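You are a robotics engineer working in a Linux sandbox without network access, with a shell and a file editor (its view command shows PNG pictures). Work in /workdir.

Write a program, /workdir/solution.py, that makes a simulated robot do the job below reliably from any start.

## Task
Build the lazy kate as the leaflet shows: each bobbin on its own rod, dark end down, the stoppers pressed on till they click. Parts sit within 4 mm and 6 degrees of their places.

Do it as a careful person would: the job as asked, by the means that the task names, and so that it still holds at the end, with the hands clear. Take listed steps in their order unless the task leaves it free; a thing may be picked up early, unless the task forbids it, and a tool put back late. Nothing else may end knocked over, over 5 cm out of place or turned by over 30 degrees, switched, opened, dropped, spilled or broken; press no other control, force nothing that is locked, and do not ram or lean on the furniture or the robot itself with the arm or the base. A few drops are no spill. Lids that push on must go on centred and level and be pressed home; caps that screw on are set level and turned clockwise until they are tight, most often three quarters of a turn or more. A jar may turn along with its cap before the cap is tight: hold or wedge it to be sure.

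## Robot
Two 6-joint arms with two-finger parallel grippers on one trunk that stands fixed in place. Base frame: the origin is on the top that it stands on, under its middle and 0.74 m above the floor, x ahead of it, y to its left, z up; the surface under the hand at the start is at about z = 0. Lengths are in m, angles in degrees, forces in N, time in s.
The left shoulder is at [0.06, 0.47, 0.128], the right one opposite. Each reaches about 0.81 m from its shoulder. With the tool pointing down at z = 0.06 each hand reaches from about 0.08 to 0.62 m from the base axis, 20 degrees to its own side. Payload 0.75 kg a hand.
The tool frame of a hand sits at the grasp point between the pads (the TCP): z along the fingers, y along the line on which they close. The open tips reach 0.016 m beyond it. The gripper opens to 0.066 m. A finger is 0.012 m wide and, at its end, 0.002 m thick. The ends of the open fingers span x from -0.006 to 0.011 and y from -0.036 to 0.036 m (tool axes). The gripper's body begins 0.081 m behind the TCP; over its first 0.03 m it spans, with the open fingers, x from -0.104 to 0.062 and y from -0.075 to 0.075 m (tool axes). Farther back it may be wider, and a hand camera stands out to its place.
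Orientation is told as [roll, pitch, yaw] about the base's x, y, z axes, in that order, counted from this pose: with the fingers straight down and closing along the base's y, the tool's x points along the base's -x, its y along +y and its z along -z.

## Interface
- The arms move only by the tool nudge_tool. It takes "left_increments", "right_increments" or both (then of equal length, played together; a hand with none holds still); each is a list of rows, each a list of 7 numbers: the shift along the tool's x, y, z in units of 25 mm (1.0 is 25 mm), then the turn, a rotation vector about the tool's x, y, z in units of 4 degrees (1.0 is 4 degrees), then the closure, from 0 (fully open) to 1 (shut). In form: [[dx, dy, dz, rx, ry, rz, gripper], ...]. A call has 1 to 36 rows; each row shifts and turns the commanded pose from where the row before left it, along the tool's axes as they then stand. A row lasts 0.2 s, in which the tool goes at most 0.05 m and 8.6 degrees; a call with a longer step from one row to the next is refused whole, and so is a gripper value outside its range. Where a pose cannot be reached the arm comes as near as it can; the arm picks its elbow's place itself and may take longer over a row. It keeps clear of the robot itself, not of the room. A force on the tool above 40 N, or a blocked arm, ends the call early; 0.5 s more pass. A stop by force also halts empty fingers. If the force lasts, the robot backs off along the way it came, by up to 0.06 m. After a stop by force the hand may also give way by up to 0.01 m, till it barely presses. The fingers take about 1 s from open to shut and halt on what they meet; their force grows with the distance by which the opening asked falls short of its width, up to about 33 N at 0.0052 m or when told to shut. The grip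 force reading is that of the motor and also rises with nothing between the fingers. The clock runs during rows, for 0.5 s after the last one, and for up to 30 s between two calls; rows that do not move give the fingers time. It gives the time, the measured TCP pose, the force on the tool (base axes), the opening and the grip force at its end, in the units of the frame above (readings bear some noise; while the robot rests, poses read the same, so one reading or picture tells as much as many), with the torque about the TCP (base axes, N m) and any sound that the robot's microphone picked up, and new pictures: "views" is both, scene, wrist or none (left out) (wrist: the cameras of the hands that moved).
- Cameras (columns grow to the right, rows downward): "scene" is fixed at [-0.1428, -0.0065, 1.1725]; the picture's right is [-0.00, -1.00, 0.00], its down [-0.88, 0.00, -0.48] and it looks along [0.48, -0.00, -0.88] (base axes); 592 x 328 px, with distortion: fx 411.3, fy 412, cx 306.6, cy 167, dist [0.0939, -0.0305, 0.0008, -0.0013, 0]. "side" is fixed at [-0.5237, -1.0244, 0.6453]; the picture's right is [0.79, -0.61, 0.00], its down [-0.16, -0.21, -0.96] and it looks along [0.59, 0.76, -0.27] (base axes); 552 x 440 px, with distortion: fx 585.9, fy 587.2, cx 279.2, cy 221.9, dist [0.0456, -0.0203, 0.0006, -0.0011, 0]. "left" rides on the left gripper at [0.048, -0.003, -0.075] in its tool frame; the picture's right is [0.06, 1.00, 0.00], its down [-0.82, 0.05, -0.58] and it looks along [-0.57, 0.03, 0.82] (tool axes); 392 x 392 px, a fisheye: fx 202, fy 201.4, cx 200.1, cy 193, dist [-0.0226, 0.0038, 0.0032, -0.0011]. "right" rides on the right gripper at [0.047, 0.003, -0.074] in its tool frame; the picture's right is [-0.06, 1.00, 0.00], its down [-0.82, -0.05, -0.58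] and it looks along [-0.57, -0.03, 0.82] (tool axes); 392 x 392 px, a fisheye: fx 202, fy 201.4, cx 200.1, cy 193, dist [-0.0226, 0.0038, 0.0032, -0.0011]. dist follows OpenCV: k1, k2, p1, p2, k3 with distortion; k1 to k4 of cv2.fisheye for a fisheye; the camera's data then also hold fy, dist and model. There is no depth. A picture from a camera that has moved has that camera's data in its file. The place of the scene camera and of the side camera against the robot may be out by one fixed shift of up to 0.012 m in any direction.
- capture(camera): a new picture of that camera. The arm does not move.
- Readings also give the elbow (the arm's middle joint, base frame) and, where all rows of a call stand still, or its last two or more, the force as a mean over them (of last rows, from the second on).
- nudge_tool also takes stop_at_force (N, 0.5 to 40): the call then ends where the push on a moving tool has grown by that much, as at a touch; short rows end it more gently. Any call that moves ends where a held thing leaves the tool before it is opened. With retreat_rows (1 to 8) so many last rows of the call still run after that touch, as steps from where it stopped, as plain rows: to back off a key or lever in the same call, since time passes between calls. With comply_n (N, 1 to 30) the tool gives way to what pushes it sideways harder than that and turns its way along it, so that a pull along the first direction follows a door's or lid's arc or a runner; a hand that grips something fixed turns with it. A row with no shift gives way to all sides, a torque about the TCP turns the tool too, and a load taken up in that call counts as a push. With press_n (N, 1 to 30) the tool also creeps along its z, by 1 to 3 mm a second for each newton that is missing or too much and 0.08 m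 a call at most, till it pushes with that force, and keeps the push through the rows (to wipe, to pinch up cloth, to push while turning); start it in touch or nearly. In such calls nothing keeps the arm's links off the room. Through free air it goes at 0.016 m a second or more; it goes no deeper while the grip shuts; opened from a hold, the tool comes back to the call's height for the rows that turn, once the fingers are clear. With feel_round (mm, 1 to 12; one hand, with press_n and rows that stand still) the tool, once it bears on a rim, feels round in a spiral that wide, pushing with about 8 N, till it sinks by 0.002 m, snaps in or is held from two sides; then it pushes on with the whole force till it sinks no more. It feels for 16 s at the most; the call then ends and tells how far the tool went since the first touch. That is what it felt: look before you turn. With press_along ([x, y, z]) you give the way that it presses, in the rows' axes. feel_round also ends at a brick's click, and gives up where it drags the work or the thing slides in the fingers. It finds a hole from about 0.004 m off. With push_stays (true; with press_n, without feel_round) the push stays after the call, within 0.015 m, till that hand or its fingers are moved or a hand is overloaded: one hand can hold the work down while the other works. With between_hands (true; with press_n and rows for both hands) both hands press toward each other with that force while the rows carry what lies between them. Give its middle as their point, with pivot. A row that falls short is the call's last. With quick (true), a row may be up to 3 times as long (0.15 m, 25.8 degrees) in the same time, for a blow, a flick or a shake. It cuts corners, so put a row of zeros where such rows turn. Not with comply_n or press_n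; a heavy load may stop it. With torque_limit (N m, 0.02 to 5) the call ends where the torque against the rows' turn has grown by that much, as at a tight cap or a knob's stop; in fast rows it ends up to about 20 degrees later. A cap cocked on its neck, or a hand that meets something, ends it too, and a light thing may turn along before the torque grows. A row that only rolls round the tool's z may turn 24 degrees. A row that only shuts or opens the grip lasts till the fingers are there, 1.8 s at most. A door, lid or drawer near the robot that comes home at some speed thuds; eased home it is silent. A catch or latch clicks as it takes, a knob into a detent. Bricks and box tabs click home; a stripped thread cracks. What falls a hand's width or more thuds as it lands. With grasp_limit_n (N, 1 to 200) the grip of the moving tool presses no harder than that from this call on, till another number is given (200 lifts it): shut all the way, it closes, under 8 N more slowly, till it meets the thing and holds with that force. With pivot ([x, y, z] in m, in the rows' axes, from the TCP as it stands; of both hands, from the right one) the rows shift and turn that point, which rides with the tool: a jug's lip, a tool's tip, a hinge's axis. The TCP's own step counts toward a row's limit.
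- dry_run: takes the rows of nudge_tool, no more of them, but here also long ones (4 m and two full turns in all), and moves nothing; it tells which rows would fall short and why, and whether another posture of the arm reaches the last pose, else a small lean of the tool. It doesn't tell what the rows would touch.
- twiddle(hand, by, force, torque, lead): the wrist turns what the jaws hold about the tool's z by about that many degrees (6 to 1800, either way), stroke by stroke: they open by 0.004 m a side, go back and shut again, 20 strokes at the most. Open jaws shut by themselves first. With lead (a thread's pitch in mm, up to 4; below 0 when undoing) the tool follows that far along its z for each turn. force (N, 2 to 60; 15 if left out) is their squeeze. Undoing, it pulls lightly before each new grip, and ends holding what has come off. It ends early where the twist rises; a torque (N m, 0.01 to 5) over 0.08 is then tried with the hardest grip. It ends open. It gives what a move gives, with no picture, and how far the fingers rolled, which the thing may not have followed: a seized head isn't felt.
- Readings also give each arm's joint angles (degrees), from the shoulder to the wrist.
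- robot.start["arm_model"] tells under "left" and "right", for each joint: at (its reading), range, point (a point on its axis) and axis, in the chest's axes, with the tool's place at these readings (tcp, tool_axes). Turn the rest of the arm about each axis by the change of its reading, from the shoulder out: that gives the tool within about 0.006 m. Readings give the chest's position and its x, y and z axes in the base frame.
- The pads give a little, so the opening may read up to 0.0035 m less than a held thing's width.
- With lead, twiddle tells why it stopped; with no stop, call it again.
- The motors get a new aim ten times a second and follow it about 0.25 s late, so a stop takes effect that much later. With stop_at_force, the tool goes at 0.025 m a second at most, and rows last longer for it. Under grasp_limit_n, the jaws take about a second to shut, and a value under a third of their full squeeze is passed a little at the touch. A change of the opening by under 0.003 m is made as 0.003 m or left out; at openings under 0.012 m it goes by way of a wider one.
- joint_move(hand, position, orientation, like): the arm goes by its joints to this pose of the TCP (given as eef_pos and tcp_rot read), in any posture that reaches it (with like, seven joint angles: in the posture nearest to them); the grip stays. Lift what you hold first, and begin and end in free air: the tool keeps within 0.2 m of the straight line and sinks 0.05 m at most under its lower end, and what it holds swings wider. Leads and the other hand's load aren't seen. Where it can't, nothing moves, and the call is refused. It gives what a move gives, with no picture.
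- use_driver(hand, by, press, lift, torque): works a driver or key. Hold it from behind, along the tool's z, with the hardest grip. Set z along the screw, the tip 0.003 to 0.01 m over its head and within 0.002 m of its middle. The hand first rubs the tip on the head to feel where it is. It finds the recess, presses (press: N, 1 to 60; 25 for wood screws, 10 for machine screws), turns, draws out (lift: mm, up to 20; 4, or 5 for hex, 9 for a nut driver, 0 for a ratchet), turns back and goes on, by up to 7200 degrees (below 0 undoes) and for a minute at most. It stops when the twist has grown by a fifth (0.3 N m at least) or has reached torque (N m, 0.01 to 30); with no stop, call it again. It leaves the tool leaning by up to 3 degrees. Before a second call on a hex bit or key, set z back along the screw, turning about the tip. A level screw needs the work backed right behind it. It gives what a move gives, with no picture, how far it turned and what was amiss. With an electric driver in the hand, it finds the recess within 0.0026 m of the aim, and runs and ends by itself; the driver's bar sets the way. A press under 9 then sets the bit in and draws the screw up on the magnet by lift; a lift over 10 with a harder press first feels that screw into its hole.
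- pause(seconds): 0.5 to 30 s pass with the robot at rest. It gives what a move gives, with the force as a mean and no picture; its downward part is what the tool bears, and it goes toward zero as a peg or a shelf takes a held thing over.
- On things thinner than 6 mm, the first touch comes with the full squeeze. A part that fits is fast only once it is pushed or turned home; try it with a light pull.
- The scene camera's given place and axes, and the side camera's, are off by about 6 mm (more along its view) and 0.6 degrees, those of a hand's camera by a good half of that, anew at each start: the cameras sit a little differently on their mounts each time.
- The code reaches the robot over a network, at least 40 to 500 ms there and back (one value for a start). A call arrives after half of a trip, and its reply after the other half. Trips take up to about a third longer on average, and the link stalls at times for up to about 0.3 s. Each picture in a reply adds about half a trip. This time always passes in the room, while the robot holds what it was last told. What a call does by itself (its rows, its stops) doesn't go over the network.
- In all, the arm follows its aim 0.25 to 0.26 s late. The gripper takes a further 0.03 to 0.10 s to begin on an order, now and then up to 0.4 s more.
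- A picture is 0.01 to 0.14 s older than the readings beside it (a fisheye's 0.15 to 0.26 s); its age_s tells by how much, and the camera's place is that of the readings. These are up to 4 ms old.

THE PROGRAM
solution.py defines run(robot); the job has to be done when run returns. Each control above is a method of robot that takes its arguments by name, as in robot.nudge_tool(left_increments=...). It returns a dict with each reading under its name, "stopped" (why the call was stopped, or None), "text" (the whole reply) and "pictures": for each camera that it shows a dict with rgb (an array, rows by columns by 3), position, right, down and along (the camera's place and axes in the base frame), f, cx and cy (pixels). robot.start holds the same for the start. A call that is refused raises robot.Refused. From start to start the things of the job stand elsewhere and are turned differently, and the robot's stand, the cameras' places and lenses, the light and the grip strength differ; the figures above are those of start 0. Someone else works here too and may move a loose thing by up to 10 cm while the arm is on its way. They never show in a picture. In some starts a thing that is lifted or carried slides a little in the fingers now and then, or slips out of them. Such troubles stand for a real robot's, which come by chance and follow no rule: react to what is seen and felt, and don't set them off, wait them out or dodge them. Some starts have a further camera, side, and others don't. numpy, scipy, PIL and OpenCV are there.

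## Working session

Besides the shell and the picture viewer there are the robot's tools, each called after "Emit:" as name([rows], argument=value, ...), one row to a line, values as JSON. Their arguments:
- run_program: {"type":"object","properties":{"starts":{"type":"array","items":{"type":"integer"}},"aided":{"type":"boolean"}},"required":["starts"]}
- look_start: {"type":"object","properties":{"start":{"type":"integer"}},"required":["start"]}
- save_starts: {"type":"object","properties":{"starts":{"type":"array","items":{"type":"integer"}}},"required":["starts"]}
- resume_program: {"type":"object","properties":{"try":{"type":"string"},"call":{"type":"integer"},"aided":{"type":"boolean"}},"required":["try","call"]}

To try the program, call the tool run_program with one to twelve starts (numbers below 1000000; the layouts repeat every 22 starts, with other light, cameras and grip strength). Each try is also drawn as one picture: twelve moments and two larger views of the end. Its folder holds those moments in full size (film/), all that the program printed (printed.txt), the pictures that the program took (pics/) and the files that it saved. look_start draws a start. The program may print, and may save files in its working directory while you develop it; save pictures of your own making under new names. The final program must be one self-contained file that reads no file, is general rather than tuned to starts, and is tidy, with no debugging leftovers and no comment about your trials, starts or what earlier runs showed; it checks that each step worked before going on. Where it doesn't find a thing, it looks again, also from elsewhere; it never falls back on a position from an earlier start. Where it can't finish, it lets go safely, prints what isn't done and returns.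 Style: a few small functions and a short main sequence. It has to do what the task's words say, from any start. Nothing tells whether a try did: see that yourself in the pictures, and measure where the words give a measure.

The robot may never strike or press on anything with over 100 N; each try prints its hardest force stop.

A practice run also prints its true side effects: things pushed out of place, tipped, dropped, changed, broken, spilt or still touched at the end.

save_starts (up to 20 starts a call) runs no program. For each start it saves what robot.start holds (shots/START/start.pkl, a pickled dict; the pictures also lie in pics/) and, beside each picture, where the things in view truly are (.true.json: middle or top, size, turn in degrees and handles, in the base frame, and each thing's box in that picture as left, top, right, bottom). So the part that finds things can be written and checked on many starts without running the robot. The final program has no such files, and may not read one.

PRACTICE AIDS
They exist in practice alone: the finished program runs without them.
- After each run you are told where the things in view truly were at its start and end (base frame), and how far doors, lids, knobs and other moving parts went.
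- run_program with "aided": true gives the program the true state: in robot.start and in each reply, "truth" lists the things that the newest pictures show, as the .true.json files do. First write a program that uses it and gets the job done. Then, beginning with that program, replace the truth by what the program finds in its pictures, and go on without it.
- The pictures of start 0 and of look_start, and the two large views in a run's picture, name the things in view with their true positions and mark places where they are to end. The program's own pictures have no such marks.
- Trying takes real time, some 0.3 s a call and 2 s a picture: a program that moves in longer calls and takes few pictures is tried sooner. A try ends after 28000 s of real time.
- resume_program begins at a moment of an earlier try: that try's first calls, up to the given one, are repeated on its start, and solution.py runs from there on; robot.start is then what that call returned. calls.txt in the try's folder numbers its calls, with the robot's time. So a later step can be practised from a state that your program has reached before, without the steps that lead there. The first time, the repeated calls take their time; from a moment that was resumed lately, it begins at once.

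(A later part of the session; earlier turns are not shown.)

```bash
cd /workdir; cat src/00* src/10_geometry.py src/20_shapes.py src/30_vision.py
```

```text
"""Build the lazy kate in the leaflet's order: rods, felt pads, bobbins, stoppers.

Outline models of the parts are fitted to the pictures. That tells where the parts are and, by
the board, where the soft arms truly are. One hand works while the other watches from the side.
Shapes are given in mm, everything else is in m, rad and N unless it says otherwise.
"""
import functools
import itertools

import cv2
import numpy as np
from numpy.linalg import inv, norm
from scipy import ndimage
from scipy.spatial.transform import Rotation

MM, DEG = 1e-3, np.pi / 180
X, Y, UP = np.eye(3)
RANDOM = np.random.default_rng(0)


class Trouble(Exception):
    """A step did not work."""


# ---------------------------------------------------------------- geometry

def unit(v):
    return v / np.maximum(norm(v, axis=-1, keepdims=True), 1e-12)


def frame(position=(0, 0, 0), axes=np.eye(3)):
    pose = np.zeros(np.broadcast_shapes(np.shape(position)[:-1], np.shape(axes)[:-2]) + (4, 4))
    pose[..., :3, :3], pose[..., :3, 3], pose[..., 3, 3] = axes, position, 1
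    return pose


def spin(axis, angle):
    return twist(np.multiply.outer(angle, np.r_[0, 0, 0, axis]))


def twist(step):
    """The pose that a shift and a rotation vector lead to."""
    turn = Rotation.from_rotvec(step[..., 3:].reshape(-1, 3)).as_matrix()
    return frame(step[..., :3], turn.reshape(step.shape[:-1] + (3, 3)))


def untwist(pose):
    return np.r_[pose[:3, 3], Rotation.from_matrix(pose[:3, :3]).as_rotvec()]


def apply(pose, points):
    return points @ np.swapaxes(pose[..., :3, :3], -1, -2) + pose[..., None, :3, 3]


def raised(pose, height):
    return frame(np.multiply.outer(height, UP)) @ pose


def heading(vector):
    return np.arctan2(vector[1], vector[0])


def lean(pose):
    return np.arccos(np.clip(pose[2, 2], -1, 1))


# ---------------------------------------------------------------- shapes

# Colours as logarithms of brightness, red over green and green over blue, and how far each may be off.
COLOURS = {"mat": (-.7, -.22, .1, .5, .08, .06), "pine": (-.3, .1, .23, .35, .06, .06),
           "walnut": (-.85, .28, .26, .35, .08, .08), "beech": (-.45, .17, .32, .4, .07, .08),
           "dark": (-1.3, .23, .29, .35, .12, .11), "cherry": (-.75, .37, .38, .45, .09, .11),
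           "felt": (-.55, 0, .03, .45, .05, .05), "grey": (-.45, .05, .15, .45, .05, .06),
           "steel": (-.8, .03, .15, .4, .1, .1), "brass": (-.8, .14, .5, .45, .1, .17),
           "orange": (-1.05, .56, .64, .45, .14, .2), "teal": (-1.2, -.62, .07, .45, .22, .08)}


class Shape:
    """Edges and colours to look for in pictures, and solids that block sight and motion."""

    def __init__(self):
        self.edges = np.zeros((0, 6))
        self.skin = np.zeros((0, 4))
        self.spots = np.zeros((0, 8))
        self.solids = []

    def line(self, start, end, count):
        start, way = np.array(start) * MM, np.subtract(end, start) * MM
        points = start + way * (np.arange(count)[:, None] + .5) / count
        self.edges = np.vstack([self.edges, np.c_[points, np.tile(unit(way), (count, 1))]])
        return self

    def ring(self, radius, z, y=0):
        count = int(np.clip(2.2 * radius, 14, 50))
        angle = (np.arange(count) + .5) * 2 * np.pi / count
        out = np.c_[np.cos(angle), np.sin(angle), 0 * angle]
        points = (radius * out + (0, y, z)) * MM
        self.edges = np.vstack([self.edges, np.c_[points, np.cross(UP, out)]])
        return self

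    def wall(self, profile, step):
        """A turned surface through these (radius, z) points; its outline depends on the view."""
        for start, end in zip(np.array(profile), np.array(profile[1:])):
            count = max(1, int(norm(end - start) / step))
            points = start + (end - start) * (np.arange(count)[:, None] + .5) / count
            slope = np.tile(unit(end - start), (count, 1))
            self.skin = np.vstack([self.skin, np.c_[points * MM, slope]])
        return self

    def spot(self, colour, points, normals, weight):
        """Spots of a colour. With a weight below zero they lie just outside, where it must not show."""
        points, normals = np.broadcast_arrays(np.multiply(points, MM), normals)
        label = np.tile((list(COLOURS).index(colour), weight / len(points)), (len(points), 1))
        self.spots = np.vstack([self.spots, np.c_[points, normals, label]])
        return self

    def band(self, colour, radius, heights, weight, facing=0):
        """Rings of spots that face outward, up (1) or down (-1)."""
        angle = np.arange(8 * len(heights)) * np.pi / 4 + np.repeat(np.arange(len(heights)), 8)
        out = np.c_[np.cos(angle), np.sin(angle), 0 * angle]
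        return self.spot(colour, radius * out + np.repeat(heights, 8)[:, None] * UP, facing * UP if facing else out, weight)

    def chief(self):
        """The spots that have the colour which was given first."""
        return self.spots[(self.spots[:, 6] == self.spots[0, 6]) & (self.spots[:, 7] > 0)]

    def heart(self):
        return frame(UP * self.chief()[:, 2].mean())

    def block(self, x, y, z, step=0):
        low, high = np.array([x, y, z], float).T
        self.solids.append(((low + high) / 2 * MM, (high - low) / 2 * MM, False))
        for corner, axis in itertools.product(itertools.product(x, y, z), range(3)):
            if step and corner[axis] == low[axis]:
                length = high[axis] - low[axis]
                self.line(corner, corner + np.eye(3)[axis] * length, max(1, int(length / step)))
        return self

    def drum(self, radius, bottom, top, x=0, y=0):
        half = np.array([radius, radius, (top - bottom) / 2])
        self.solids.append((np.array([x, y, (top + bottom) / 2]) * MM, half * MM, True))
        return self

    def outline(self, eye):
        """Points and tangents of all edges as seen from the eye."""
        r, z, dr, dz = self.skin.T
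        cosine = (dz * r - dr * (z - eye[2])) / (dz * norm(eye[:2]) + 1e-12)
        seen = np.abs(cosine) < .97
        angle = heading(eye) + np.arccos(cosine[seen]) * [[1], [-1]]
        r, z, dr, dz = self.skin[seen].T
        c, s = np.cos(angle), np.sin(angle)
        rim = np.stack(np.broadcast_arrays(r * c, r * s, z, dr * c, dr * s, dz), -1)
        return np.hsplit(np.vstack([self.edges, rim.reshape(-1, 6)]), 2)

    def hides(self, eye, points):
        hidden, way = np.zeros(len(points), bool), points - eye + 1e-12
        for middle, half, is_round in self.solids:
            start, half = eye - middle, half - .4 * MM
            near, far = np.sort([(-half - start) / way, (half - start) / way], 0)
            near, far = near.max(1), far.min(1)
            if is_round:
                a, b = (way[:, :2] ** 2).sum(1), way[:, :2] @ start[:2]
                root = np.sqrt(np.maximum(b * b - a * (start[:2] @ start[:2] - half[0] ** 2), 0))
                near, far = np.maximum(near, (-b - root) / a), np.minimum(far, (root - b) / a)
            hidden |= (near < np.minimum(far, 1)) & (far > 0)
        return hidden

    def top(self, points):
        """How high the solids reach at these places."""
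        return np.max([(middle[2] + half[2]) * (np.abs(points - middle) < half)[..., :2].all(-1)
                       for middle, half, _ in self.solids], 0)

    def distance(self, points):
        nearest = np.full(points.shape[:-1], np.inf)
        for middle, half, is_round in self.solids:
            x, y, z = np.moveaxis(np.abs(points - middle), -1, 0)
            out = np.array([np.hypot(x, y) - half[0], z - half[2]] if is_round
                           else [x - half[0], y - half[1], z - half[2]])
            outside = np.sqrt((np.maximum(out, 0) ** 2).sum(0))
            nearest = np.minimum(nearest, outside + np.minimum(out.max(0), 0))
        return nearest


class Body:
    """A shape at a place, which is counted from the body or arm that carries it."""

    def __init__(self, shape, place, carrier=None):
        self.shape, self.place, self.carrier = shape, place, carrier

    def pose(self):
        return self.carrier.pose() @ self.place if self.carrier else self.place

    def put(self, pose, carrier=None):
        self.place, self.carrier = inv(carrier.pose()) @ pose if carrier else pose, carrier

    def shift(self, step):
        self.place = self.place @ twist(step)


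def finger_edges(width):
    shape = Shape()
    for side, (start, end, count) in itertools.product((-1, 1), [
            ((-.8, 0, 15.8), (8.9, 0, 15.8), 6), ((-.8, 0, 15.8), (-24.6, 6.5, -50), 24),
            ((8.9, 2.4, 15.8), (18, 22.3, -30), 20), ((7.9, 4.5, -28), (11, 6.2, -44), 8),
            ((11.2, 7.5, -55.6), (19.2, 7.5, -55.6), 6)]):
        shape.line(*[(x, side * (width / 2 + y), z) for x, y, z in (start, end)], count)
    return shape


def board_shape():
    shape = Shape().block((-115, 115), (-335, 335), (0, 9), 8).block((23, 57), (167, 313), (9, 31), 6)
    for y in STANDS:
        shape.drum(9, 9, 17, -50, y).spot("felt", [(-62, y, 25), (-38, y, 25)], UP, .1)
    along = np.linspace(-1, 1, 20)
    shape.spot("walnut", list(itertools.product((-33, 0, 33), 120 * along, [39])), UP, 1)
    shape.spot("pine", list(itertools.product((-105, -80, 100), 325 * along, [9])), UP, 1)
    return shape.spot("mat", [*itertools.product([-128], 325 * along, [0]), *itertools.product(105 * along, (-348, 348), [0])], UP, 1)


def bobbin_shape(yarn):
    return (Shape().ring(27.8, .5).ring(28, 13).ring(27.6, 94.5).ring(28, 100).ring(4.5, 100)
            .wall([(21, 15), (22.7, 25), (23.4, 54), (22.8, 80), (21.3, 93)], 3)
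            .drum(28, 0, 13).drum(21, 13, 95).drum(22.8, 25, 80).drum(28, 94.5, 100)
            .band(yarn, 23, (22, 38, 54, 70), 2.4).band(yarn, 33, (30, 50, 70), -1.5).band("dark", 28, (4, 9), 1)
            .band("dark", 19, [0], .4, -1).band("beech", 20, [100], .4, 1).band("beech", 28, [97], .3))


# Places along the board: the base's holes with the yarn that the leaflet shows there, and the rods' and pads' holders.
YARNS, SOCKETS, STANDS = {0: "grey", -85: "teal", 85: "orange"}, (185, 240, 295), (170, 238, 306)
BOARD = board_shape()
BASE = Shape().block((-45, 45), (-130, 130), (9, 39), 5).ring(5.9, 39, 85).ring(5.9, 39).ring(5.9, 39, -85)
ROD = (Shape().ring(5.2, .4).ring(5.9, 19).ring(2.6, 149.6).wall([(5.7, 2), (5.7, 19)], 2)
       .wall([(3.9, 22), (3.9, 148)], 4).drum(5.7, .4, 19).drum(4, 19, 149)
       .band("brass", 4, (5, 14), 1).band("steel", 2, range(28, 150, 23), 2.4).band("steel", 10, (40, 85, 130), -2))
PAD = (Shape().ring(20, 0).ring(20, 8).ring(4.6, 8).wall([(20, 0), (20, 8)], 3).drum(20, 0, 8)
       .band("felt", 10, [8], .4, 1).band("felt", 16, (8, 8), .7, 1).band("felt", 19, (4, 4), 1)
       .band("felt", 14, (0, 0), 1.1, -1).band("felt", 27, (4, 4), -2))
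STOPPER = (Shape().ring(10, .3).ring(9.7, 25.3).wall([(10, .3), (12.2, 6), (12.6, 13), (12.3, 19), (9.7, 25.3)], 2)
           .drum(9.7, 0, 25.3).drum(12.2, 5.5, 19.5).band("cherry", 11, (5, 13, 21), 2).band("cherry", 19, (8, 18), -2)
           .band("cherry", 7, [26], .6, 1).band("cherry", 7, [0], .6, -1))


# ---------------------------------------------------------------- fitting shapes to pictures

def sample(image, pixels, mode=cv2.INTER_LINEAR):
    flat = np.asarray(pixels, np.float32).reshape(-1, 2)
    table = np.resize(flat, (len(flat) // 1000 + 1, 1000, 2))
    values = cv2.remap(image, table, None, mode).reshape((-1,) + image.shape[2:])
    return values[:len(flat)].reshape(pixels.shape[:-1] + image.shape[2:])


class Camera(Body):
    """One picture with its lens and its place."""

    def __init__(self, picture):
        axes = Rotation.from_matrix(np.transpose([picture[k] for k in ("right", "down", "along")]))
        super().__init__(None, frame(picture["position"], axes.as_matrix()))
        self.focal = np.array([picture["f"], picture.get("fy", picture["f"])])
        self.middle = np.array([picture["cx"], picture["cy"]])
        self.dist = np.array(picture.get("dist", np.zeros(5)), float)
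        self.fisheye = picture.get("model") == "fisheye"
        self.rgb = np.asarray(picture["rgb"], np.float32) / 255
        self.lab = cv2.GaussianBlur(cv2.cvtColor(self.rgb, cv2.COLOR_RGB2Lab), (0, 0), .6)
        rows, columns = np.indices(self.rgb.shape[:2])
        self.clear = np.pad(np.ones_like(rows[4:, 4:], np.uint8), 2)
        if self.fisheye:
            self.clear[np.hypot(columns - self.middle[0], rows - self.middle[1]) > 208] = 0

    def mask_robot(self):
        black = (self.lab[..., 0] < 27) & (norm(self.lab[..., 1:], axis=2) < 6)
        brush = np.ones((7, 7))
        self.clear[cv2.dilate(cv2.morphologyEx(black.astype(np.uint8), cv2.MORPH_OPEN, brush), brush) > 0] = 0
        return self

    def likeness(self):
        """How like each of the known colours each pixel is."""
        red, green, blue = np.log(cv2.GaussianBlur(self.rgb, (0, 0), .5) + .04).transpose(2, 0, 1)
        colour = np.dstack([(red + green + blue) / 3, red - green, green - blue])
        return np.dstack([np.exp(-.35 * (((colour - known[:3]) / known[3:]) ** 2).sum(2))
                          for known in np.float32(list(COLOURS.values()))])

    def pixels(self, points):
        """Where points that are given in the camera's own frame show."""
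        k = self.dist
        if self.fisheye:
            radius = norm(points[..., :2], axis=-1, keepdims=True) + 1e-12
            angle = np.arctan2(radius, points[..., 2:])
            bent = angle * np.polyval([*k[3::-1], 1], np.minimum(angle ** 2, 1.7))
            return points[..., :2] / radius * bent * self.focal + self.middle
        flat = points[..., :2] / np.maximum(points[..., 2:], 1e-3)
        square = np.minimum((flat ** 2).sum(-1, keepdims=True), 2)
        bent = flat * (np.polyval([k[4], k[1], k[0], 1], square) + 2 * flat @ k[[3, 2], None])
        return (bent + square * k[[3, 2]]) * self.focal + self.middle

    def sees(self, points, scene):
        """The pixels of points of the room, and which of them are in plain sight."""
        pose = self.pose()
        pixels = self.pixels(apply(inv(pose), points))
        seen = sample(self.clear, pixels, cv2.INTER_NEAREST) > 0
        for body in scene:
            into = inv(body.pose())
            seen[seen] = ~body.shape.hides((into @ pose)[:3, 3], apply(into, points[seen]))
        return pixels, seen

    def edges_near(self, pixels, normals, reach):
        """Offsets and strengths of the sharpest edges across each of these pixels."""
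        offsets = np.arange(-reach - 2, reach + 2.1, .5)
        across = pixels[:, None] + normals[:, None] * offsets[:, None]
        along = normals[:, None, ::-1] * (-1.5, 1.5)
        a, b, c = (sample(self.lab, across + k * along) * np.float32([1, 1.3, 1.3]) for k in (-1, 0, 1))
        slope = norm(ndimage.gaussian_filter1d(a + b + c, 1.2, axis=1, order=1), axis=2) * 2 / 3
        left, middle, right = slope[:, :-2], slope[:, 1:-1], slope[:, 2:]
        at = offsets[1:-1] + .25 * (left - right) / np.minimum(left - 2 * middle + right, -1e-6)
        sharp = np.maximum(slope - norm(c - a, axis=2) / 3, 0) * sample(self.clear, across, cv2.INTER_NEAREST)
        sharp = sharp[:, 1:-1] * ((middle > left) & (middle >= right))
        best = np.argsort(-sharp, 1)[:, :max(3, int(reach * .6))]
        sharp = np.take_along_axis(sharp, best, 1) ** 2
        return np.take_along_axis(at, best, 1), sharp / (sharp + 2.5 ** 2)


class Freedom:
    """How a body or an arm may differ from what is believed, and how far a fit has moved it."""

    def __init__(self, thing, spread):
        spread = np.asarray(spread, float)
        self.thing, self.spread = thing, spread if spread.ndim == 2 else np.diag(spread)[:, spread > 0]
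        self.taken = np.zeros(self.spread.shape[1])
        self.doubt = np.eye(len(self.taken))

    def take(self, step):
        self.taken += step
        self.thing.shift(self.spread @ step)


def loose(body, across, along, tilt, turn=0):
    """Freedom in mm and degrees across and along the body's own z."""
    return Freedom(body, [across * MM, across * MM, along * MM, tilt * DEG, tilt * DEG, turn * DEG])


def motions(bodies, freedoms):
    """How each body moves in the room for a unit of each freedom."""
    back, columns = inv([body.pose() for body in bodies]), []
    for freedom in freedoms:
        for step in np.eye(len(freedom.taken)) * 1e-3:
            freedom.take(step)
            moved = np.array([body.pose() for body in bodies]) @ back * 1e3
            freedom.take(-step)
            columns.append(moved[:, [0, 1, 2, 2, 0, 1], [3, 3, 3, 1, 2, 0]])
    return dict(zip(bodies, np.stack(columns, -1)))


def evidence(camera, bodies, scene, moves, reach):
    """For each model edge in sight: the picture's edges near it, and how the freedoms move it."""
    pose, parts = camera.pose(), []
    for body in bodies:
        at = body.pose()
        points, tangents = body.shape.outline((inv(at) @ pose)[:3, 3])
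        parts.append((apply(at, points), tangents @ at[:3, :3].T, np.tile(moves[body], (len(points), 1, 1))))
    points, tangents, move = (np.concatenate(column) for column in zip(*parts))
    pixels, seen = camera.sees(points, scene)
    points, pixels, move = points[seen], pixels[seen], move[seen] - moves[camera]
    slopes = (camera.pixels(apply(inv(pose), points[:, None] + 1e-5 * np.eye(3))) - pixels[:, None]) * 1e5
    normals = unit(np.einsum("nk,nkp->np", tangents[seen], slopes))[:, ::-1] * (1, -1)
    pull = np.einsum("nkp,np->nk", slopes, normals)
    return (*camera.edges_near(pixels, normals, reach), np.einsum("nk,nkf->nf", np.c_[pull, np.cross(points, pull)], move))


def fit(cameras, bodies, scene, freedoms, reaches=(12, 3, 2), guesses=40):
    """Use the freedoms to lay the bodies' edges on the pictures' edges, within so many pixels.

    Returns how many edge points are in sight and what share of them lies on an edge.
    """
    cuts = np.cumsum([0] + [len(freedom.taken) for freedom in freedoms])
    for reach in reaches:
        moves = motions([*cameras, *bodies], freedoms)
        found = [evidence(camera, bodies, scene, moves, reach) for camera in cameras]
        at, strength, effect = (np.vstack(column) for column in zip(*found))
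        if not len(at):
            return 0, 0
        taken = np.concatenate([freedom.taken for freedom in freedoms])
        steps = np.vstack([0 * taken, RANDOM.normal(size=(guesses, len(taken)))])
        for blur in np.geomspace(max(reach / 4, .8), .6, 10 if guesses else 5):
            miss = at - (steps @ effect.T)[..., None]
            vote = strength * np.exp(-.5 * (miss / blur) ** 2)
            total = vote.sum(2) + .15
            trust = .3 / total / blur ** 2
            stiffness = (effect.T * (vote.sum(2) * trust)[:, None]) @ effect + np.eye(len(taken))
            push = ((vote * miss).sum(2) * trust) @ effect - taken - steps
            steps = steps + np.linalg.solve(stiffness, push[..., None])[..., 0]
            score = .3 * np.log(total).sum(1) - .5 * ((taken + steps) ** 2).sum(1)
            best = np.argsort(-score)[:max(1, len(steps) * 3 // 4)]
            steps = steps[best]
        doubt, guesses = inv(stiffness[best[0]]), 0
        for freedom, a, b in zip(freedoms, cuts, cuts[1:]):
            freedom.take(steps[0, a:b])
            freedom.doubt = doubt[a:b, a:b]
    return len(at), (strength * (np.abs(miss[best[0]]) < 1)).max(1).mean()


def resemblance(cameras, spots, poses, scene=()):
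    """How well the pictures' colours speak for a shape's spots at each pose, and how much of them is in sight."""
    points = apply(poses, spots[:, :3])
    normals, (colour, weight) = spots[:, 3:6] @ poses[:, :3, :3].transpose(0, 2, 1), spots[:, 6:].T
    score = sight = 0
    for camera in cameras:
        way = camera.pose()[:3, 3] - points
        facing = (unit(way) * normals).sum(2)
        pixels, seen = camera.sees(points, scene)
        column, row = np.rint(pixels * seen[..., None]).astype(int).transpose(2, 0, 1)
        like = camera.likeness[row, column, colour.astype(int)]
        share = seen * weight * np.minimum(camera.focal[0] / norm(way, axis=2) / 1000, 1)
        inside, outside = share * (weight > 0) * np.maximum(facing, 0), share * (weight < 0) * (np.abs(facing) < .4)
        score, sight = score + (inside * (like - .3) + outside * like).sum(1), sight + inside.sum(1)
    return score, sightcat: 'src/00*': No such file or directory
```

```bash
cd /workdir; cat src/40_arm.py src/50_parts.py src/60_room.py
```

```text
# ---------------------------------------------------------------- arms

UPPER, FORE, HAND, OPEN = .3059, .3, .2, .066
FLANGE = np.array([[0., 0, 1], [0, 1, 0], [-1, 0, 0]])
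DOWN = np.diag([-1., 1, -1])
LIMITS = np.array([[-170, -175, 22, -165, 12, -168], [170, -14, 150, 165, 120, 168]]) * DEG
FRICTION = np.array([.15, .6, .33, .15, .15, .15]) * DEG
SAG = np.array([0, -.85, -.43, 0, -.1, 0]) * DEG
STIFFNESS = np.array([110, 250, 280, 80, 85, 30])
OFFSET = np.array([2, 1.5, 1.5, 4, 2.5, 2.5]) * DEG
PLAY = np.array([.4, .3, .4, .7, .7, .7]) * DEG
STAND = np.array([12, 12]) * MM
FINGERTIP = np.array([8.9, 0, 15.8]) * MM
# Balls that fill a finger and the hand: x, y, z, radius and the room that each needs.
FINGER_BALLS = np.array([(.7, 1, 13, 0, 1), (7.4, 1, 13, 0, 1), (3, 5, 2, 5, 3), (-5, 8, -12, 6, 4), (8, 9, -12, 7, 4),
                         (-9, 12, -30, 9, 6), (9, 13, -30, 10, 6), (-13, 14, -52, 13, 8), (8, 14, -52, 13, 8)]) * MM
HAND_BALLS = np.array([*[(0, y, -90, 28, 10) for y in (-50, -25, 0, 25, 50)], (48, 0, -87, 18, 8),
                       *[(x, y, -77, 13, 10) for x in (-15, 15) for y in (-63, 63)],
                       (-55, 0, -111, 28, 10), (-84, 0, -111, 28, 10), (-84, 0, -135, 28, 10),
                       (0, 0, -130, 42, 12), (0, 0, -165, 42, 12)]) * MM


def eased(count):
    share = np.arange(1, count + 1) / count
    return share * share * (3 - 2 * share)


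class Arm:
    """An arm whose joints lag behind their aims, and whose true place differs from its readings.

    The error is learnt from pictures: a lasting offset and some play for each joint, and a shift of the shoulder.
    """

    def __init__(self, robot, hand):
        self.robot, self.hand, self.closure, self.load, self.clicks = robot, hand, 0., None, 0
        self.shoulder = np.add(robot.start["chest position"], robot.start["arm_model"][hand]["point"][1])
        self.side = np.sign(self.shoulder[1])
        self.error, self.spread = np.zeros(14), np.diag(np.r_[OFFSET, PLAY, STAND] ** 2)
        self.motors, self.known = None, (None, None)
        self.note(robot.start)
        self.mount = self.find_mount(Camera(robot.start["pictures"][hand]))
        self.take_aim()

    def find_mount(self, camera):
        """Where the camera sits on the hand, by the fingers in its picture."""
        camera.place = inv(self.forward(self.motors)) @ camera.place
        fingers = Body(finger_edges(self.width / MM), frame())
        fit([camera], [fingers], [], [loose(camera, 3, 5, .3, .3)], (26, 6, 2, 2))
        return camera.place

    def stand(self):
        return frame([*self.error[12:], 0])

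    def links(self, joints):
        """The poses of the six links, each at its own joint, and of the tool."""
        c, s = np.cos(joints), np.sin(joints)
        pose, poses = self.stand() @ frame(self.shoulder), []
        for i, (a, b, length) in enumerate([(0, 1, 0), (2, 0, 0), (2, 0, UPPER), (1, 2, FORE), (2, 0, 0), (1, 2, 0)]):
            step = frame(np.broadcast_to(X * length, joints.shape[:-1] + (3,)))
            step[..., a, a] = step[..., b, b] = c[..., i]
            step[..., b, a], step[..., a, b] = s[..., i], -s[..., i]
            pose = pose @ step
            poses.append(pose)
        return poses + [pose @ frame(X * HAND, FLANGE)]

    def forward(self, joints):
        return self.links(joints)[-1]

    def inverse(self, pose):
        wrist = pose[..., :3, 3] - HAND * pose[..., :3, 2] - self.shoulder - self.stand()[:3, 3]
        far, waist = norm(wrist, axis=-1), np.arctan2(wrist[..., 1], wrist[..., 0])
        elbow = np.arccos(np.clip((far ** 2 - UPPER ** 2 - FORE ** 2) / (2 * UPPER * FORE), -1, 1))
        pitch = -np.arcsin(wrist[..., 2] / far) - np.arctan2(FORE * np.sin(elbow), UPPER + FORE * np.cos(elbow))
        rest = (spin(Y, -pitch - elbow) @ spin(UP, -waist) @ pose)[..., :3, :3] @ FLANGE.T
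        return np.stack([waist, pitch, elbow, np.arctan2(rest[..., 1, 0], -rest[..., 2, 0]),
                         np.arccos(np.clip(rest[..., 0, 0], -1, 1)), np.arctan2(rest[..., 0, 1], rest[..., 0, 2])], -1)

    def joints(self):
        return self.motors + self.error[:6] + self.error[6:12]

    def pose(self):
        key = self.error.tobytes() + self.motors.tobytes()
        if self.known[0] != key:
            self.known = key, self.forward(self.joints())
        return self.known[1]

    def shift(self, step):
        self.error = self.error + step

    def balls(self, joints, width, carried=False):
        """Centres, radii and needed room of balls that fill the arm, its hand and what it carries."""
        finger = FINGER_BALLS + (0, width / 2, 0, 0, 0)
        balls = [finger, finger * (1, -1, 1, 1, 1), HAND_BALLS]
        if carried and self.load:
            points = apply(self.load.place, self.load.shape.outline(X)[0][::4])
            balls.append(np.c_[points, np.tile((0, 4 * MM), (len(points), 1))])
        balls, links = np.vstack(balls), self.links(joints)
        forearm = np.linspace(0, FORE, 7)[:, None] * X
        centres = np.concatenate([apply(links[-1], balls[:, :3]), apply(links[2], forearm)], -2)
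        return centres, np.r_[balls[:, 3], [45 * MM] * 7], np.r_[balls[:, 4], [15 * MM] * 7]

    def body(self, joints):
        shape = Shape()
        for (x, y, z), radius, _ in zip(*(column / MM for column in self.balls(joints, self.width))):
            shape.drum(radius, z - radius, z + radius, x, y)
        return Body(shape, frame())

    def note(self, reply):
        """Take in the readings. What was learnt about the play fades as the joints turn."""
        axes = Rotation.from_euler("xyz", reply[self.hand + "_tcp_rot"], degrees=True).as_matrix()
        motors = self.inverse(self.stand() @ frame(reply[self.hand + "_eef_pos"], axes @ DOWN))
        if self.motors is not None:
            kept = np.exp(-np.abs(motors - self.motors) / (3 * DEG))
            fade = np.r_[np.ones(6), kept, 1, 1]
            self.error = self.error * fade
            self.spread = self.spread * np.outer(fade, fade) + np.diag(
                np.r_[(1 - kept) * (.08 * DEG) ** 2, (1 - kept ** 2) * PLAY ** 2 + (.03 * DEG) ** 2, (STAND / 60) ** 2])
        self.reply, self.motors, self.width = reply, motors, reply[self.hand + "_grip_width"]
        self.force = np.array(reply[self.hand + "_wrist_force"])
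        self.clicks += any(sound in str(reply.get("heard")) for sound in ("snap", "click"))

    def take_aim(self):
        """Make the commanded pose known: command the pose that holds the arm where it is."""
        self.lag, self.trend = SAG, np.zeros(6)
        self.aim = inv(self.stand()) @ self.forward(self.motors + SAG)
        angles = Rotation.from_matrix(self.aim[:3, :3] @ DOWN).as_euler("xyz", degrees=True)
        try:
            self.note(self.robot.joint_move(hand=self.hand, position=self.aim[:3, 3].tolist(),
                                            orientation=angles.tolist(), like=self.reply[self.hand + "_joint angles"]))
        except self.robot.Refused:
            pass

    def line(self, start, goal, pace=25 * MM):
        """Joint angles, one set for each row, along a straight line between two poses."""
        way = np.r_[goal[:3, 3] - start[:3, 3], untwist(inv(start) @ goal)[3:]]
        count = int(1.5 * max(norm(way[:3]) / pace, norm(way[3:]) / (4 * DEG))) + 2
        share = eased(count)[:, None]
        return self.inverse(frame(share * way[:3]) @ start @ twist(share * way * [0, 0, 0, 1, 1, 1]))

    def swing(self, start, goal):
        """The same, straight between two sets of joint angles."""
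        poses = self.forward(np.linspace(start, goal, 9))
        steps = np.array([untwist(step) for step in inv(poses[:-1]) @ poses[1:]])
        count = int(12 * max(norm(steps[:, :3], axis=1).max() / (30 * MM), norm(steps[:, 3:], axis=1).max() / (5.5 * DEG))) + 2
        return start + eased(count)[:, None] * (goal - start)

    def yielding(self, force, point):
        """How far the joints give when the tool pushes with this force at this point."""
        links = np.array(self.links(self.joints())[:6])
        axes = links[np.arange(6), :3, [2, 1, 1, 0, 1, 0]]
        return np.cross(axes, point - links[:, :3, 3]) @ force / STIFFNESS

    def follow(self, path, give=0, **options):
        """Go through these joint angles. In touch with something, give is aimed beyond them."""
        here, rows = self.joints(), []
        for last, joints, beyond in zip([here, *path], path, give + 0 * path):
            self.trend = np.clip(self.trend + (joints - last) / (.1 * DEG), -1, 1)
            self.meant = joints - self.error[:6] - self.error[6:12] * np.exp(-np.abs(joints - here) / (3 * DEG))
            aim = inv(self.stand()) @ self.forward(self.meant + self.lag + self.trend * FRICTION + beyond)
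            step = untwist(inv(self.aim) @ aim)
            parts = int(max(norm(step[:3]) / (48 * MM), norm(step[3:]) / (8.3 * DEG))) + 1
            rows += [[*(step[:3] / (25 * MM * parts)).tolist(), *(step[3:] / (4 * DEG * parts)).tolist(), self.closure]] * parts
            self.aim = self.aim @ np.linalg.matrix_power(twist(step / parts), parts)
        self.send(rows, **options)

    def learn_lag(self, gain=.9):
        """After a move through free air: aim so much farther as the joints fell short."""
        self.lag = SAG + np.clip(self.lag - SAG + gain * (self.meant - self.motors), -DEG, DEG)

    def send(self, rows, **options):
        for first in range(0, len(rows), 36):
            self.note(self.robot.nudge_tool(**{self.hand + "_increments": rows[first:first + 36]}, **options))
            if self.reply["stopped"]:
                reason = self.reply["stopped"]
                self.take_aim()
                raise Trouble(f"the {self.hand} arm was stopped: {reason}")

    def move(self, goal, pace=15 * MM, give=0):
        self.follow(self.line(self.pose(), goal, pace), give)

    def run_in(self, goal, back):
        """Come at the goal from a way back, with each joint turning the same way as ever, which is repeatable."""
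        away = frame(back) @ goal
        way = self.inverse(away) - self.inverse(goal)
        turning = self.inverse(away) + np.where(way < -.05 * DEG, -1, 1) * np.maximum(np.abs(way) / 2, DEG)
        start = frame(back / 2) @ self.pose()
        self.follow(np.vstack([self.line(self.pose(), start), self.swing(self.inverse(start), turning),
                               np.linspace(turning, self.inverse(away), 5), self.line(away, goal, 4 * MM)]))

    def grip(self, width, **options):
        self.closure = float(np.clip(1 - width / OPEN, 0, 1))
        self.send([[0] * 6 + [self.closure]], **options)

    def camera(self):
        self.send([[0] * 6 + [self.closure]], views="wrist")
        camera = Camera(self.reply["pictures"][self.hand]).mask_robot()
        camera.place, camera.carrier = self.mount, self
        return camera


# ---------------------------------------------------------------- parts

def tool(position, azimuth, tilt):
    """The tool's pose when it points down, tilted toward the azimuth."""
    return frame(position) @ spin(UP, azimuth * DEG) @ spin(Y, -tilt * DEG) @ frame(axes=DOWN)


def backed(pose, distance):
    return pose @ frame(np.multiply.outer(distance, -UP))


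class Kind:
    """What parts of one kind share: their size, how they are gripped and how far they go in.

    Holds are (height on the part, depth in the fingers); drops are the heights from which
    it may be let slide home. The first hold, tilt and drop are the ones to prefer.
    """

    def __init__(self, height, width, opening, squeeze, holds, tilts, depth, drops):
        self.squeeze, self.drops = squeeze, np.array(drops) * MM
        self.height, self.width, self.opening, self.depth = np.array([height, width, opening, depth]) * MM
        self.grips, self.costs = [], []
        for (rank, (z, depth)), tilt in itertools.product(enumerate(holds), tilts):
            z = z if abs(tilt) <= 90 else height - z
            self.grips.append(tool(z * MM * UP, 0, tilt) @ frame(np.array([-3.3, 0, -depth]) * MM))
            self.costs.append(.4 * rank + min(abs(tilt - tilts[0]) / 60, 1))
        self.grips, self.costs = np.array(self.grips), np.array(self.costs)


RODS = Kind(150, 8, 30, 200, [(55, 4), (75, 12)], [45, 55, 90, -45, -55], 22, [2])
PADS = Kind(8, 40, 58, 6, [(4.5, 9), (5.5, 13)], [50, 55, 45, 35, 20], 128, [6, 30, 55, 90])
BOBBINS = Kind(100, 46.5, 66, 200, [(55, 3)], [45, 55, 35, 90, -45, -55, 125, 135, -125, -135], 120, [2, 25])
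STOPPERS = Kind(26, 25, 46, 200, [(14, 8), (15, 11)], [40, 30, 50, 20, 90, -40, -50, 130, 140, -130, -140], 12, [1])


class Part(Body):
    """A part of the kit. Its place is None while it is not known."""

    def __init__(self, name, kind, shape, place=None, carrier=None):
        super().__init__(shape, place, carrier)
        self.name, self.kind, self.seat, self.clicked, self.failures = name, kind, None, False, 0

    def middle(self):
        return (self.pose() @ frame(UP * self.kind.height / 2))[:3, 3]

    def freedom(self, scale=1):
        """How it may have moved: between the fingers, in its hole, or where it stands."""
        if isinstance(self.carrier, Arm):
            x, y, z = self.place[:3, :3]
            shifts, turns = [2 * x, .4 * y / scale, 2 * z], [2 * y, unit(np.cross(y, UP))]
            pivot = inv(self.place)[:3, 3]
        elif self.kind is RODS and self.carrier:
            shifts, turns, pivot = np.diag([.5, .5, .5]), [1.5 * X, 1.5 * Y], 10 * MM * UP
        else:
            axes, tilt = self.pose()[:3, :3], 1.2 if self.kind.height > 50 * MM else .4
            shifts, turns, pivot = axes * [[2], [2], [.4]], axes * [[tilt], [tilt], [2]], UP * self.kind.height / 2
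        shifts, turns = np.array(shifts) * MM, np.array(turns) * DEG
        return Freedom(self, scale * np.block([[shifts, 0 * shifts], [np.cross(pivot, turns), turns]]).T)


class Seat:
    """Where one of these parts goes: into a hole of the base, or over the top of the rod in that hole."""

    def __init__(self, parts, base, y, hole=None):
        self.parts, self.kind, self.base, self.y, self.hole, self.part = parts, parts[0].kind, base, y, hole, None
        self.name = f"the {('middle', 'left', 'right')[np.sign(y)]} {parts[0].name}"

    def host(self):
        return self.hole.part if self.hole else self.base

    def pose(self, height):
        """The pose of a part whose lower end is so high above the mouth."""
        if not self.hole:
            return self.base.pose() @ raised(frame(np.array([0, self.y, 39]) * MM), height)
        rod = self.hole.part.pose() if self.hole.part else self.hole.pose(-RODS.depth)
        return rod @ raised(frame(UP * RODS.height), height)

    def offset(self, part):
        """How far the part's lower end is off the mouth's axis, and how high above the mouth."""
        x, y, z = (inv(self.pose(0)) @ part.pose())[:3, 3]
        return np.hypot(x, y), z

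    def done(self):
        return self.part is not None and (self.part.clicked or self.kind is not STOPPERS)


# ---------------------------------------------------------------- the workplace

FURNITURE = (Shape().block((133, 265), (-257, 257), (304, 625)).block((180, 230), (-900, 900), (0, 305))
             .block((160, 180), (208, 230), (0, 305)).block((160, 180), (-230, -208), (0, 305))
             .block((-130, 120), (-795, -465), (0, 55)).block((-130, 120), (495, 830), (0, 65))
             .block((-900, 900), (-1200, 1200), (-100, 0)))
MAST = Shape().drum(55, 0, 55).drum(25, 0, 600)
COLUMNS = Shape().drum(28, 39, 147).drum(4, 39, 167, 0, -85).drum(4, 39, 167).drum(4, 39, 167, 0, 85)
TURNS = spin(UP, np.arange(0, 360, 10) * DEG)


class Workplace:
    """What is known about the room, and how the arms move in it without touching anything."""

    def __init__(self, robot):
        self.robot, self.least = robot, 1.
        self.arms = [Arm(robot, "left"), Arm(robot, "right")]
        self.board = Body(BOARD, frame())
        self.base = Body(BASE, frame(), self.board)
        self.columns = Body(COLUMNS, frame(), self.base)
        self.fixtures = [self.board, self.base, Body(FURNITURE, frame(), self.board), Body(MAST, frame())]
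        rods = [Part("rod", RODS, ROD, frame(np.array([40, y, 13]) * MM), self.board) for y in SOCKETS]
        pads = [Part("felt pad", PADS, PAD, frame(np.array([-50, y, 17]) * MM), self.board) for y in STANDS]
        bobbins = [Part(colour + " bobbin", BOBBINS, bobbin_shape(colour)) for colour in YARNS.values()]
        stoppers = [Part("stopper", STOPPERS, STOPPER) for _ in YARNS]
        self.kit = rods + pads + bobbins + stoppers
        holes = {y: Seat(rods, self.base, y) for y in sorted(YARNS)}
        self.steps = [list(holes.values()),
                      [Seat(pads, self.base, y, hole) for y, hole in holes.items()],
                      [Seat([bobbin], self.base, y, holes[y]) for y, bobbin in zip(YARNS, bobbins)],
                      [Seat(stoppers, self.base, y, hole) for y, hole in holes.items()]]

    def open_seats(self):
        """What is left to do in the first step of the leaflet that is not finished."""
        return next(filter(None, ([seat for seat in step if not seat.done()] for step in self.steps)), [])

    def parts(self):
        return [part for part in self.kit if part.place is not None]

    def scene(self, *without):
        return [body for body in self.fixtures + self.parts() if body not in without]

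    def clicks(self):
        return sum(arm.clicks for arm in self.arms)

    def other(self, arm):
        return self.arms[arm is self.arms[0]]

    def room(self, arm, joints, width, bodies, spare=0, carried=False):
        """The least clearance of the arm, from these bodies and from its joints' stops; 1 is just enough."""
        room = np.minimum(joints - LIMITS[0], LIMITS[1] - joints).min(-1) / (4 * DEG)
        reached = room > 0
        centres, radii, needs = arm.balls(joints[reached], width, carried)
        gaps = np.min([body.shape.distance(apply(inv(body.pose()), centres)) for body in bodies], 0)
        gaps -= radii + (spare + 0 * room)[reached][:, None]
        room[reached] = np.minimum(room[reached], (gaps / needs).min(-1))
        return room

    def travel(self, arm, goal):
        """Go to a pose by the shortest of many routes that keeps clear of everything."""
        start, end = arm.joints(), arm.inverse(goal)
        bodies = self.scene(arm.load) + [self.other(arm).body(self.other(arm).joints())]
        width = max(arm.width, OPEN * (1 - arm.closure))
        ends = np.array([arm.pose(), goal])
        needed = min(1, self.room(arm, np.array([start, end]), width, bodies, 0, True).min() - .1)
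        shifts = RANDOM.uniform((-.12, -.1, 0), (.04, .1, .24), (300, 2, 3)) * np.linspace(0, 1, 300)[:, None, None] ** .5
        vias = arm.inverse(frame(shifts) @ ends)
        routes = [[start, end]] + [[start, *via, end] for via in vias]
        routes.sort(key=lambda route: norm(np.diff(route, axis=0) * (3, 3, 2, 1, 1, 1), axis=1).sum())
        for spare, route in itertools.product((25 * MM, 8 * MM), routes):
            path = np.vstack([np.linspace(a, b, 4 + int(norm(b - a) / (1.5 * DEG))) for a, b in zip(route, route[1:])])
            away = norm(arm.forward(path)[:, None, :3, 3] - ends[:, :3, 3], axis=2).min(1)
            if self.room(arm, path, width, bodies, np.clip(away / 4 - 3 * MM, 0, spare), True).min() >= needed:
                arm.lag = SAG
                return arm.follow(np.vstack([arm.swing(a, b) for a, b in zip(route, route[1:])]))
        raise Trouble(f"the {arm.hand} arm finds no free way")

    def park(self, arm):
        goal = tool((.25, .38 * arm.side, .27), -55 * arm.side, 20)
        if norm(arm.pose()[:3, 3] - goal[:3, 3]) > .04:
            arm.closure = arm.closure if arm.load else 0.
            self.travel(arm, goal)

    def watch(self, arm, worker, tools, points):
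        """Bring the free hand to where it sees these points across the view of the working hand."""
        target, sight = points.mean(0), (tools[0] @ worker.mount)[:3, 3]
        poses = np.array([tool(target, azimuth, tilt) @ frame(-distance * arm.mount[:3, 2]) for azimuth, tilt, distance
                          in itertools.product(range(-150, 151, 10), (15, 25, 35, 45), (.07, .1, .14, .19, .25))])
        hands = [worker.body(joints) for joints in worker.inverse(tools)]
        poses = poses[self.room(arm, arm.inverse(poses), OPEN, self.scene(worker.load) + hands, 12 * MM) >= 1]
        eyes = (poses @ arm.mount)[:, :3, 3]
        across = np.abs(np.cross(unit(eyes - target), unit((sight - target) * (1, 1, 0)))[:, 2])
        merit = across / norm(eyes - target, axis=1)
        blocking = [body for body in self.scene(worker.load) if body.shape.distance(apply(inv(body.pose()), points)).min() > 2 * MM]
        for i in np.argsort(-merit)[:40]:
            hidden = [body.shape.hides(apply(inv(body.pose()), eyes[i:i + 1])[0], apply(inv(body.pose()), points))
                      for body in blocking + hands[:1]]
            merit[i] *= 1.05 - np.any(hidden, 0).mean()
        if len(poses):
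            arm.closure = 0.
            self.travel(arm, poses[merit.argmax()])

    def look(self, arms, *parts, scale=1):
        """Take pictures with these hands; learn where the hands are and where these parts are."""
        cameras, scene = [arm.camera() for arm in arms], self.scene()
        marks = [body for body in self.scene(*parts) if not isinstance(body.carrier, Arm)]
        of_arms = [Freedom(arm, np.linalg.cholesky(arm.spread)) for arm in arms]
        of_parts = [part.freedom(scale) for part in parts if part is not self.base]
        for camera, freedom in zip(cameras, of_arms):
            lost = norm(freedom.spread) > 4 * DEG
            fit([camera], marks, scene, [freedom], (30, 6) if lost else (12, 3), 120 if lost else 40)
        for freedom in of_parts:
            fit(cameras, [freedom.thing], scene, [freedom], (int(6 + 4 * scale), 3))
        freedoms = of_arms + of_parts + [loose(self.base, .4, 0, 0, .15)]
        self.last = fit(cameras, marks + list(parts), scene, freedoms, (3, 2), 0)
        for arm, freedom in zip(arms, of_arms):
            arm.spread = freedom.spread @ freedom.doubt @ freedom.spread.T
        return cameras
```

```bash
cd /workdir; cat src/70_finding.py src/90_main.py; cat build.py solution.py
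```

```text
# ---------------------------------------------------------------- finding things

# Places, azimuths and tilts from which the left hand searches; the right one takes their mirror images.
LOOKOUTS = [((.2, .17, .24), -75, 20), ((.3, .26, .24), -5, 10), ((.17, .08, .2), -30, 15), ((.16, .3, .24), -100, 5),
            ((.33, .4, .22), 0, 0)]


def grid(*ranges):
    return np.stack(np.meshgrid(*[np.arange(*limits) for limits in ranges]), -1)


def find_board(place, picture):
    """Lay the board, and with it all that is fixed around it, where the scene picture shows it."""
    camera = Camera(picture).mask_robot()
    x, y, turn = grid((.15, .5, .012), (-.25, .3, .012), (-.3, .31, .05)).reshape(-1, 3).T
    poses, mount, results = frame(np.c_[x, y, 0 * x]) @ spin(UP, turn), camera.place, []
    scores = resemblance([camera], BOARD.spots, poses)[0]
    for _ in range(5):
        best = scores.argmax()
        place.board.place, camera.place = poses[best], mount
        scores[np.hypot(x - x[best], y - y[best]) < .025] = -np.inf
        freedoms = [loose(place.board, 12, 0, 0, 2.5), loose(camera, 2, 8, .2, .2)]
        results.append((fit([camera], place.scene(), place.scene(), freedoms, (10, 4, 2), 60)[1], place.board.place))
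    match, place.board.place = max(results, key=lambda result: result[0])
    return match > .45


def overview(place):
    camera = Camera(place.robot.capture(camera="scene")["pictures"]["scene"]).mask_robot()
    fit([camera], place.scene(), place.scene(), [loose(camera, 8, 10, .7, .7)], (10, 3, 2))
    return camera


def floor_under(place, points):
    return np.max([body.shape.top(apply(inv(body.pose()), points)) for body in (place.board, place.base)], 0)


def at_rest(place, shape, poses):
    """These poses, lowered or raised till the shape rests on what lies below."""
    points = apply(poses, shape.outline(X)[0][::3])
    return frame((floor_under(place, points) - points[..., 2]).max(1)[:, None] * UP) @ poses


def lying(count):
    return spin(UP, np.linspace(0, 2 * np.pi, count, False)) @ spin(Y, np.pi / 2)


def peaks(spots, votes, count, width):
    """The spots with the most votes, but not too many in one place."""
    for _ in range(count):
        best = votes.argmax()
        yield spots[best]
        votes[norm(spots - spots[best], axis=1) < max(width, 20 * MM)] *= .85
        votes[best] = -1


def likely_poses(place, part, cameras):
    """The part standing, upside down and lying, wherever it seems to stand or its chief colour stands out."""
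    colour, width = int(part.shape.spots[0, 6]), part.kind.width
    step, others = np.clip(width / 4, 3 * MM, 10 * MM), [other for other in place.parts() if other is not part]
    floor = apply(place.board.pose(), grid((-.34, .2, step), (-.56, .56, step), (0, 1))[:, :, 0])
    floor[..., 2] = floor_under(place, floor)
    spots, votes = floor + UP * min(width, part.kind.height) * .55, 0
    for camera in cameras:
        pixels, seen = camera.sees(spots, [place.base] + others)
        like = sample(camera.likeness[..., colour].copy(), pixels) * seen
        votes = votes + ndimage.gaussian_filter(like, .8) - .8 * ndimage.uniform_filter(like, int(3 * width / step))
    spots = spots.reshape(-1, 3)
    chosen = list(peaks(spots, votes.ravel(), 90, width))
    if part.kind is BOBBINS:
        chosen += peaks(spots, resemblance(cameras, part.shape.spots, frame(floor.reshape(-1, 3)))[0] + .3, 20, width)
    postures = np.array([np.eye(4), spin(Y, np.pi), *lying(int(12 + 330 * part.kind.height))]) @ inv(part.shape.heart())
    return at_rest(place, part.shape, (frame(np.array(chosen)[:, None]) @ postures).reshape(-1, 4, 4))


def gap(bodies, points):
    return np.min([body.shape.distance(apply(inv(body.pose()), points)) for body in bodies], 0)


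def shows(place, part, cameras):
    """How like its chief colour the pictures are where the part should be, and how much of that is in sight."""
    (score,), (sight,) = resemblance(cameras, part.shape.chief(), part.pose()[None], place.scene(part))
    return score / (sight + 1e-6) + .3, sight


def agreement(place, part, cameras):
    return fit(cameras, [part], place.scene(), [part.freedom(.2)], [2], 0)[1]


def judge(place, part, cameras):
    """How well the part's edges and colours agree with the pictures: about 1 if it is there, 0 if not."""
    match = agreement(place, part, cameras)
    (score,), (sight,) = resemblance(cameras, part.shape.spots, part.pose()[None], place.scene(part))
    return (match * min(1, sight / .25) + 1.5 * score / (sight + .3)) * min(1, shows(place, part, cameras)[0] / .2)


def locate(place, part, cameras, poses):
    """Starting from the best of these poses, lay the part where the pictures show it, and tell how well they do."""
    heart, others, results = part.shape.heart(), place.scene(part), []
    hearts, least = (poses @ heart)[:, :3, 3], min(part.kind.width, part.kind.height) / 4
    scores = resemblance(cameras, part.shape.spots, poses)[0] - 9 * (gap(others, hearts) < least)
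    tilt = .08 * (part.kind.height > 50 * MM)
    spread = np.array([.004, .004, .003 + part.kind.height / 15, tilt, tilt, .1]) * (np.arange(80) > 0)[:, None]
    for _ in range(min(5, len(poses))):
        best = scores.argmax()
        pose = poses[best] @ heart
        scores[(norm(hearts - hearts[best], axis=1) < part.kind.width) & (poses[:, :3, 2] @ pose[:3, 2] > .7)] = -np.inf
        for size in (1, 1, .6, .4, .2):
            steps = twist(RANDOM.normal(size=spread.shape) * spread * size)
            tried = frame(pose[:3, 3], steps[:, :3, :3] @ pose[:3, :3]) @ frame(steps[:, :3, 3]) @ inv(heart)
            tried = at_rest(place, part.shape, tried)
            pose = tried[resemblance(cameras, part.shape.spots, tried)[0].argmax()] @ heart
        part.put(pose @ inv(heart))
        for scale, reach in ((4, 7), (2, 4)):
            fit(cameras, [part], place.scene(), [part.freedom(scale)], (reach, 2), 40)
        results.append((judge(place, part, cameras) - 9 * (gap(others, part.middle()[None])[0] < least), part.place))
    merit, part.place = max(results, key=lambda result: result[0])
    if part.kind is STOPPERS:
        find_axis(place, part, cameras)
    return merit


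def find_axis(place, stopper, cameras):
    """A stopper is nearly a ball, so only its edges tell whether it stands or which way it lies."""
    results = []
    for pose in frame(stopper.middle()) @ np.array([np.eye(4), *lying(16)[:8]]) @ inv(STOPPER.heart()):
        stopper.put(pose)
        fit(cameras, [stopper], place.scene(), [stopper.freedom(2)], (4, 2, 2), 20)
        results.append((agreement(place, stopper, cameras), stopper.place))
    stopper.place = max(results, key=lambda result: result[0])[1]
    find_hole(place, stopper, cameras)


def find_hole(place, stopper, cameras):
    """Turn the stopper round if its dark hole shows at the end that is taken for its top."""
    ring, pose, votes = TURNS[::3, :3, 0], stopper.pose(), 0
    for camera, (height, sign) in itertools.product(cameras, [(0, -1), (STOPPERS.height, 1)]):
        points = apply(pose, np.vstack([ring * 1.2 * MM, ring * 2.5 * MM, ring * 7 * MM]) + height * UP)
        pixels, seen = camera.sees(points, place.scene(stopper))
        way = camera.pose()[:3, 3] - points[0]
        facing = sign * unit(way) @ pose[:3, 2]
        if facing > .25 and seen.mean() > .8:
            light = np.log(sample(camera.rgb, pixels).mean(1) + .04)
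            darker = np.median(light[24:]) - light[:24].min()
            votes += sign * facing ** 2 * camera.focal[0] / norm(way) * np.clip(darker - .22, -.22, .5)
    if votes > 0:
        stopper.place = stopper.place @ frame(UP * STOPPERS.height) @ spin(Y, np.pi)


def drop_missing(place, cameras):
    """Forget the loose parts that should be in plain sight but are not. Tells whether there were any."""
    missing = [part for part in place.parts() if not part.seat and not isinstance(part.carrier, Arm)
               and (seen := shows(place, part, cameras))[0] < .12 and seen[1] > .25]
    for part in missing:
        part.place = part.carrier = None
    return bool(missing)


def survey(place):
    """Search for the parts whose places are not known, from more and more sides."""
    for arm in place.arms:
        place.park(arm)
    cameras = place.look(place.arms) + [overview(place)]
    drop_missing(place, cameras)
    for position, azimuth, tilt in LOOKOUTS:
        lost = [part for part in place.kit if part.place is None]
        if not lost:
            return
        for arm in place.arms:
            place.travel(arm, tool(np.multiply(position, (1, arm.side, 1)), azimuth * arm.side, tilt))
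            cameras += place.look([arm])
            place.park(arm)
        for part in sorted(lost, key=lambda part: -part.kind.width):
            if locate(place, part, cameras, likely_poses(place, part, cameras)) < .6:
                part.place = None


# ---------------------------------------------------------------- the job

def advance(place):
    """Do the next thing: press a stopper, seat a part, or move one to where it can be gripped for that."""
    seats = place.open_seats()
    for seat in seats:
        if seat.part:
            return press(place, seat.part)
    part, seat, arm, grip, spot = next_move(place, seats)
    part.failures += 1
    pick(place, arm, part, grip)
    if spot is None:
        insert(place, arm, part, seat)
    else:
        put_down(place, arm, [spot])
    part.failures -= 1


def let_go(place, arm):
    """Leave what the hand holds in its seat or on a free spot, and back off with open fingers."""
    part = arm.load
    if part and arm.width < .5 * part.kind.width:
        part.place = part.carrier = arm.load = None
    elif part and part.seat:
        return release(place, arm, part.seat.pose(-part.kind.depth), place.base)
    elif part:
        return put_down(place, arm, free_spots(place, part, 40))
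    if arm.closure and arm.pose()[2, 3] < .2:
        arm.grip(min(arm.width + 15 * MM, OPEN))
        arm.move(backed(arm.pose(), 40 * MM))


def set_up(place):
    find_board(place, place.robot.start["pictures"]["scene"])
    for arm in place.arms:
        place.park(arm)
    if not any(find_board(place, place.robot.capture(camera="scene")["pictures"]["scene"]) for _ in range(3)):
        raise Trouble("the board is not found")
    survey(place)


def run(robot):
    place = Workplace(robot)
    set_up(place)
    troubles = 0
    while place.open_seats() and troubles < 12:
        try:
            advance(place)
        except Trouble as trouble:
            troubles += 1
            print(f"Trying again, as {trouble}.")
            for arm in place.arms:
                let_go(place, arm)
            survey(place)
    for arm in place.arms:
        place.park(arm)
    undone = [seat.name for step in place.steps for seat in step if not seat.done()]
    print(f"Not done: {', '.join(undone)}." if undone else "The lazy kate is built.")
import glob
open('/workdir/kate.py','w').write(''.join(open(f).read() for f in sorted(glob.glob('/workdir/src/*.py'))))
import sys, shutil; sys.path.insert(0,'/workdir/dev')
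from shim import dev_run
shutil.copy('/workdir/kate.py','kate_used.py')
def run(robot): dev_run(robot)
```

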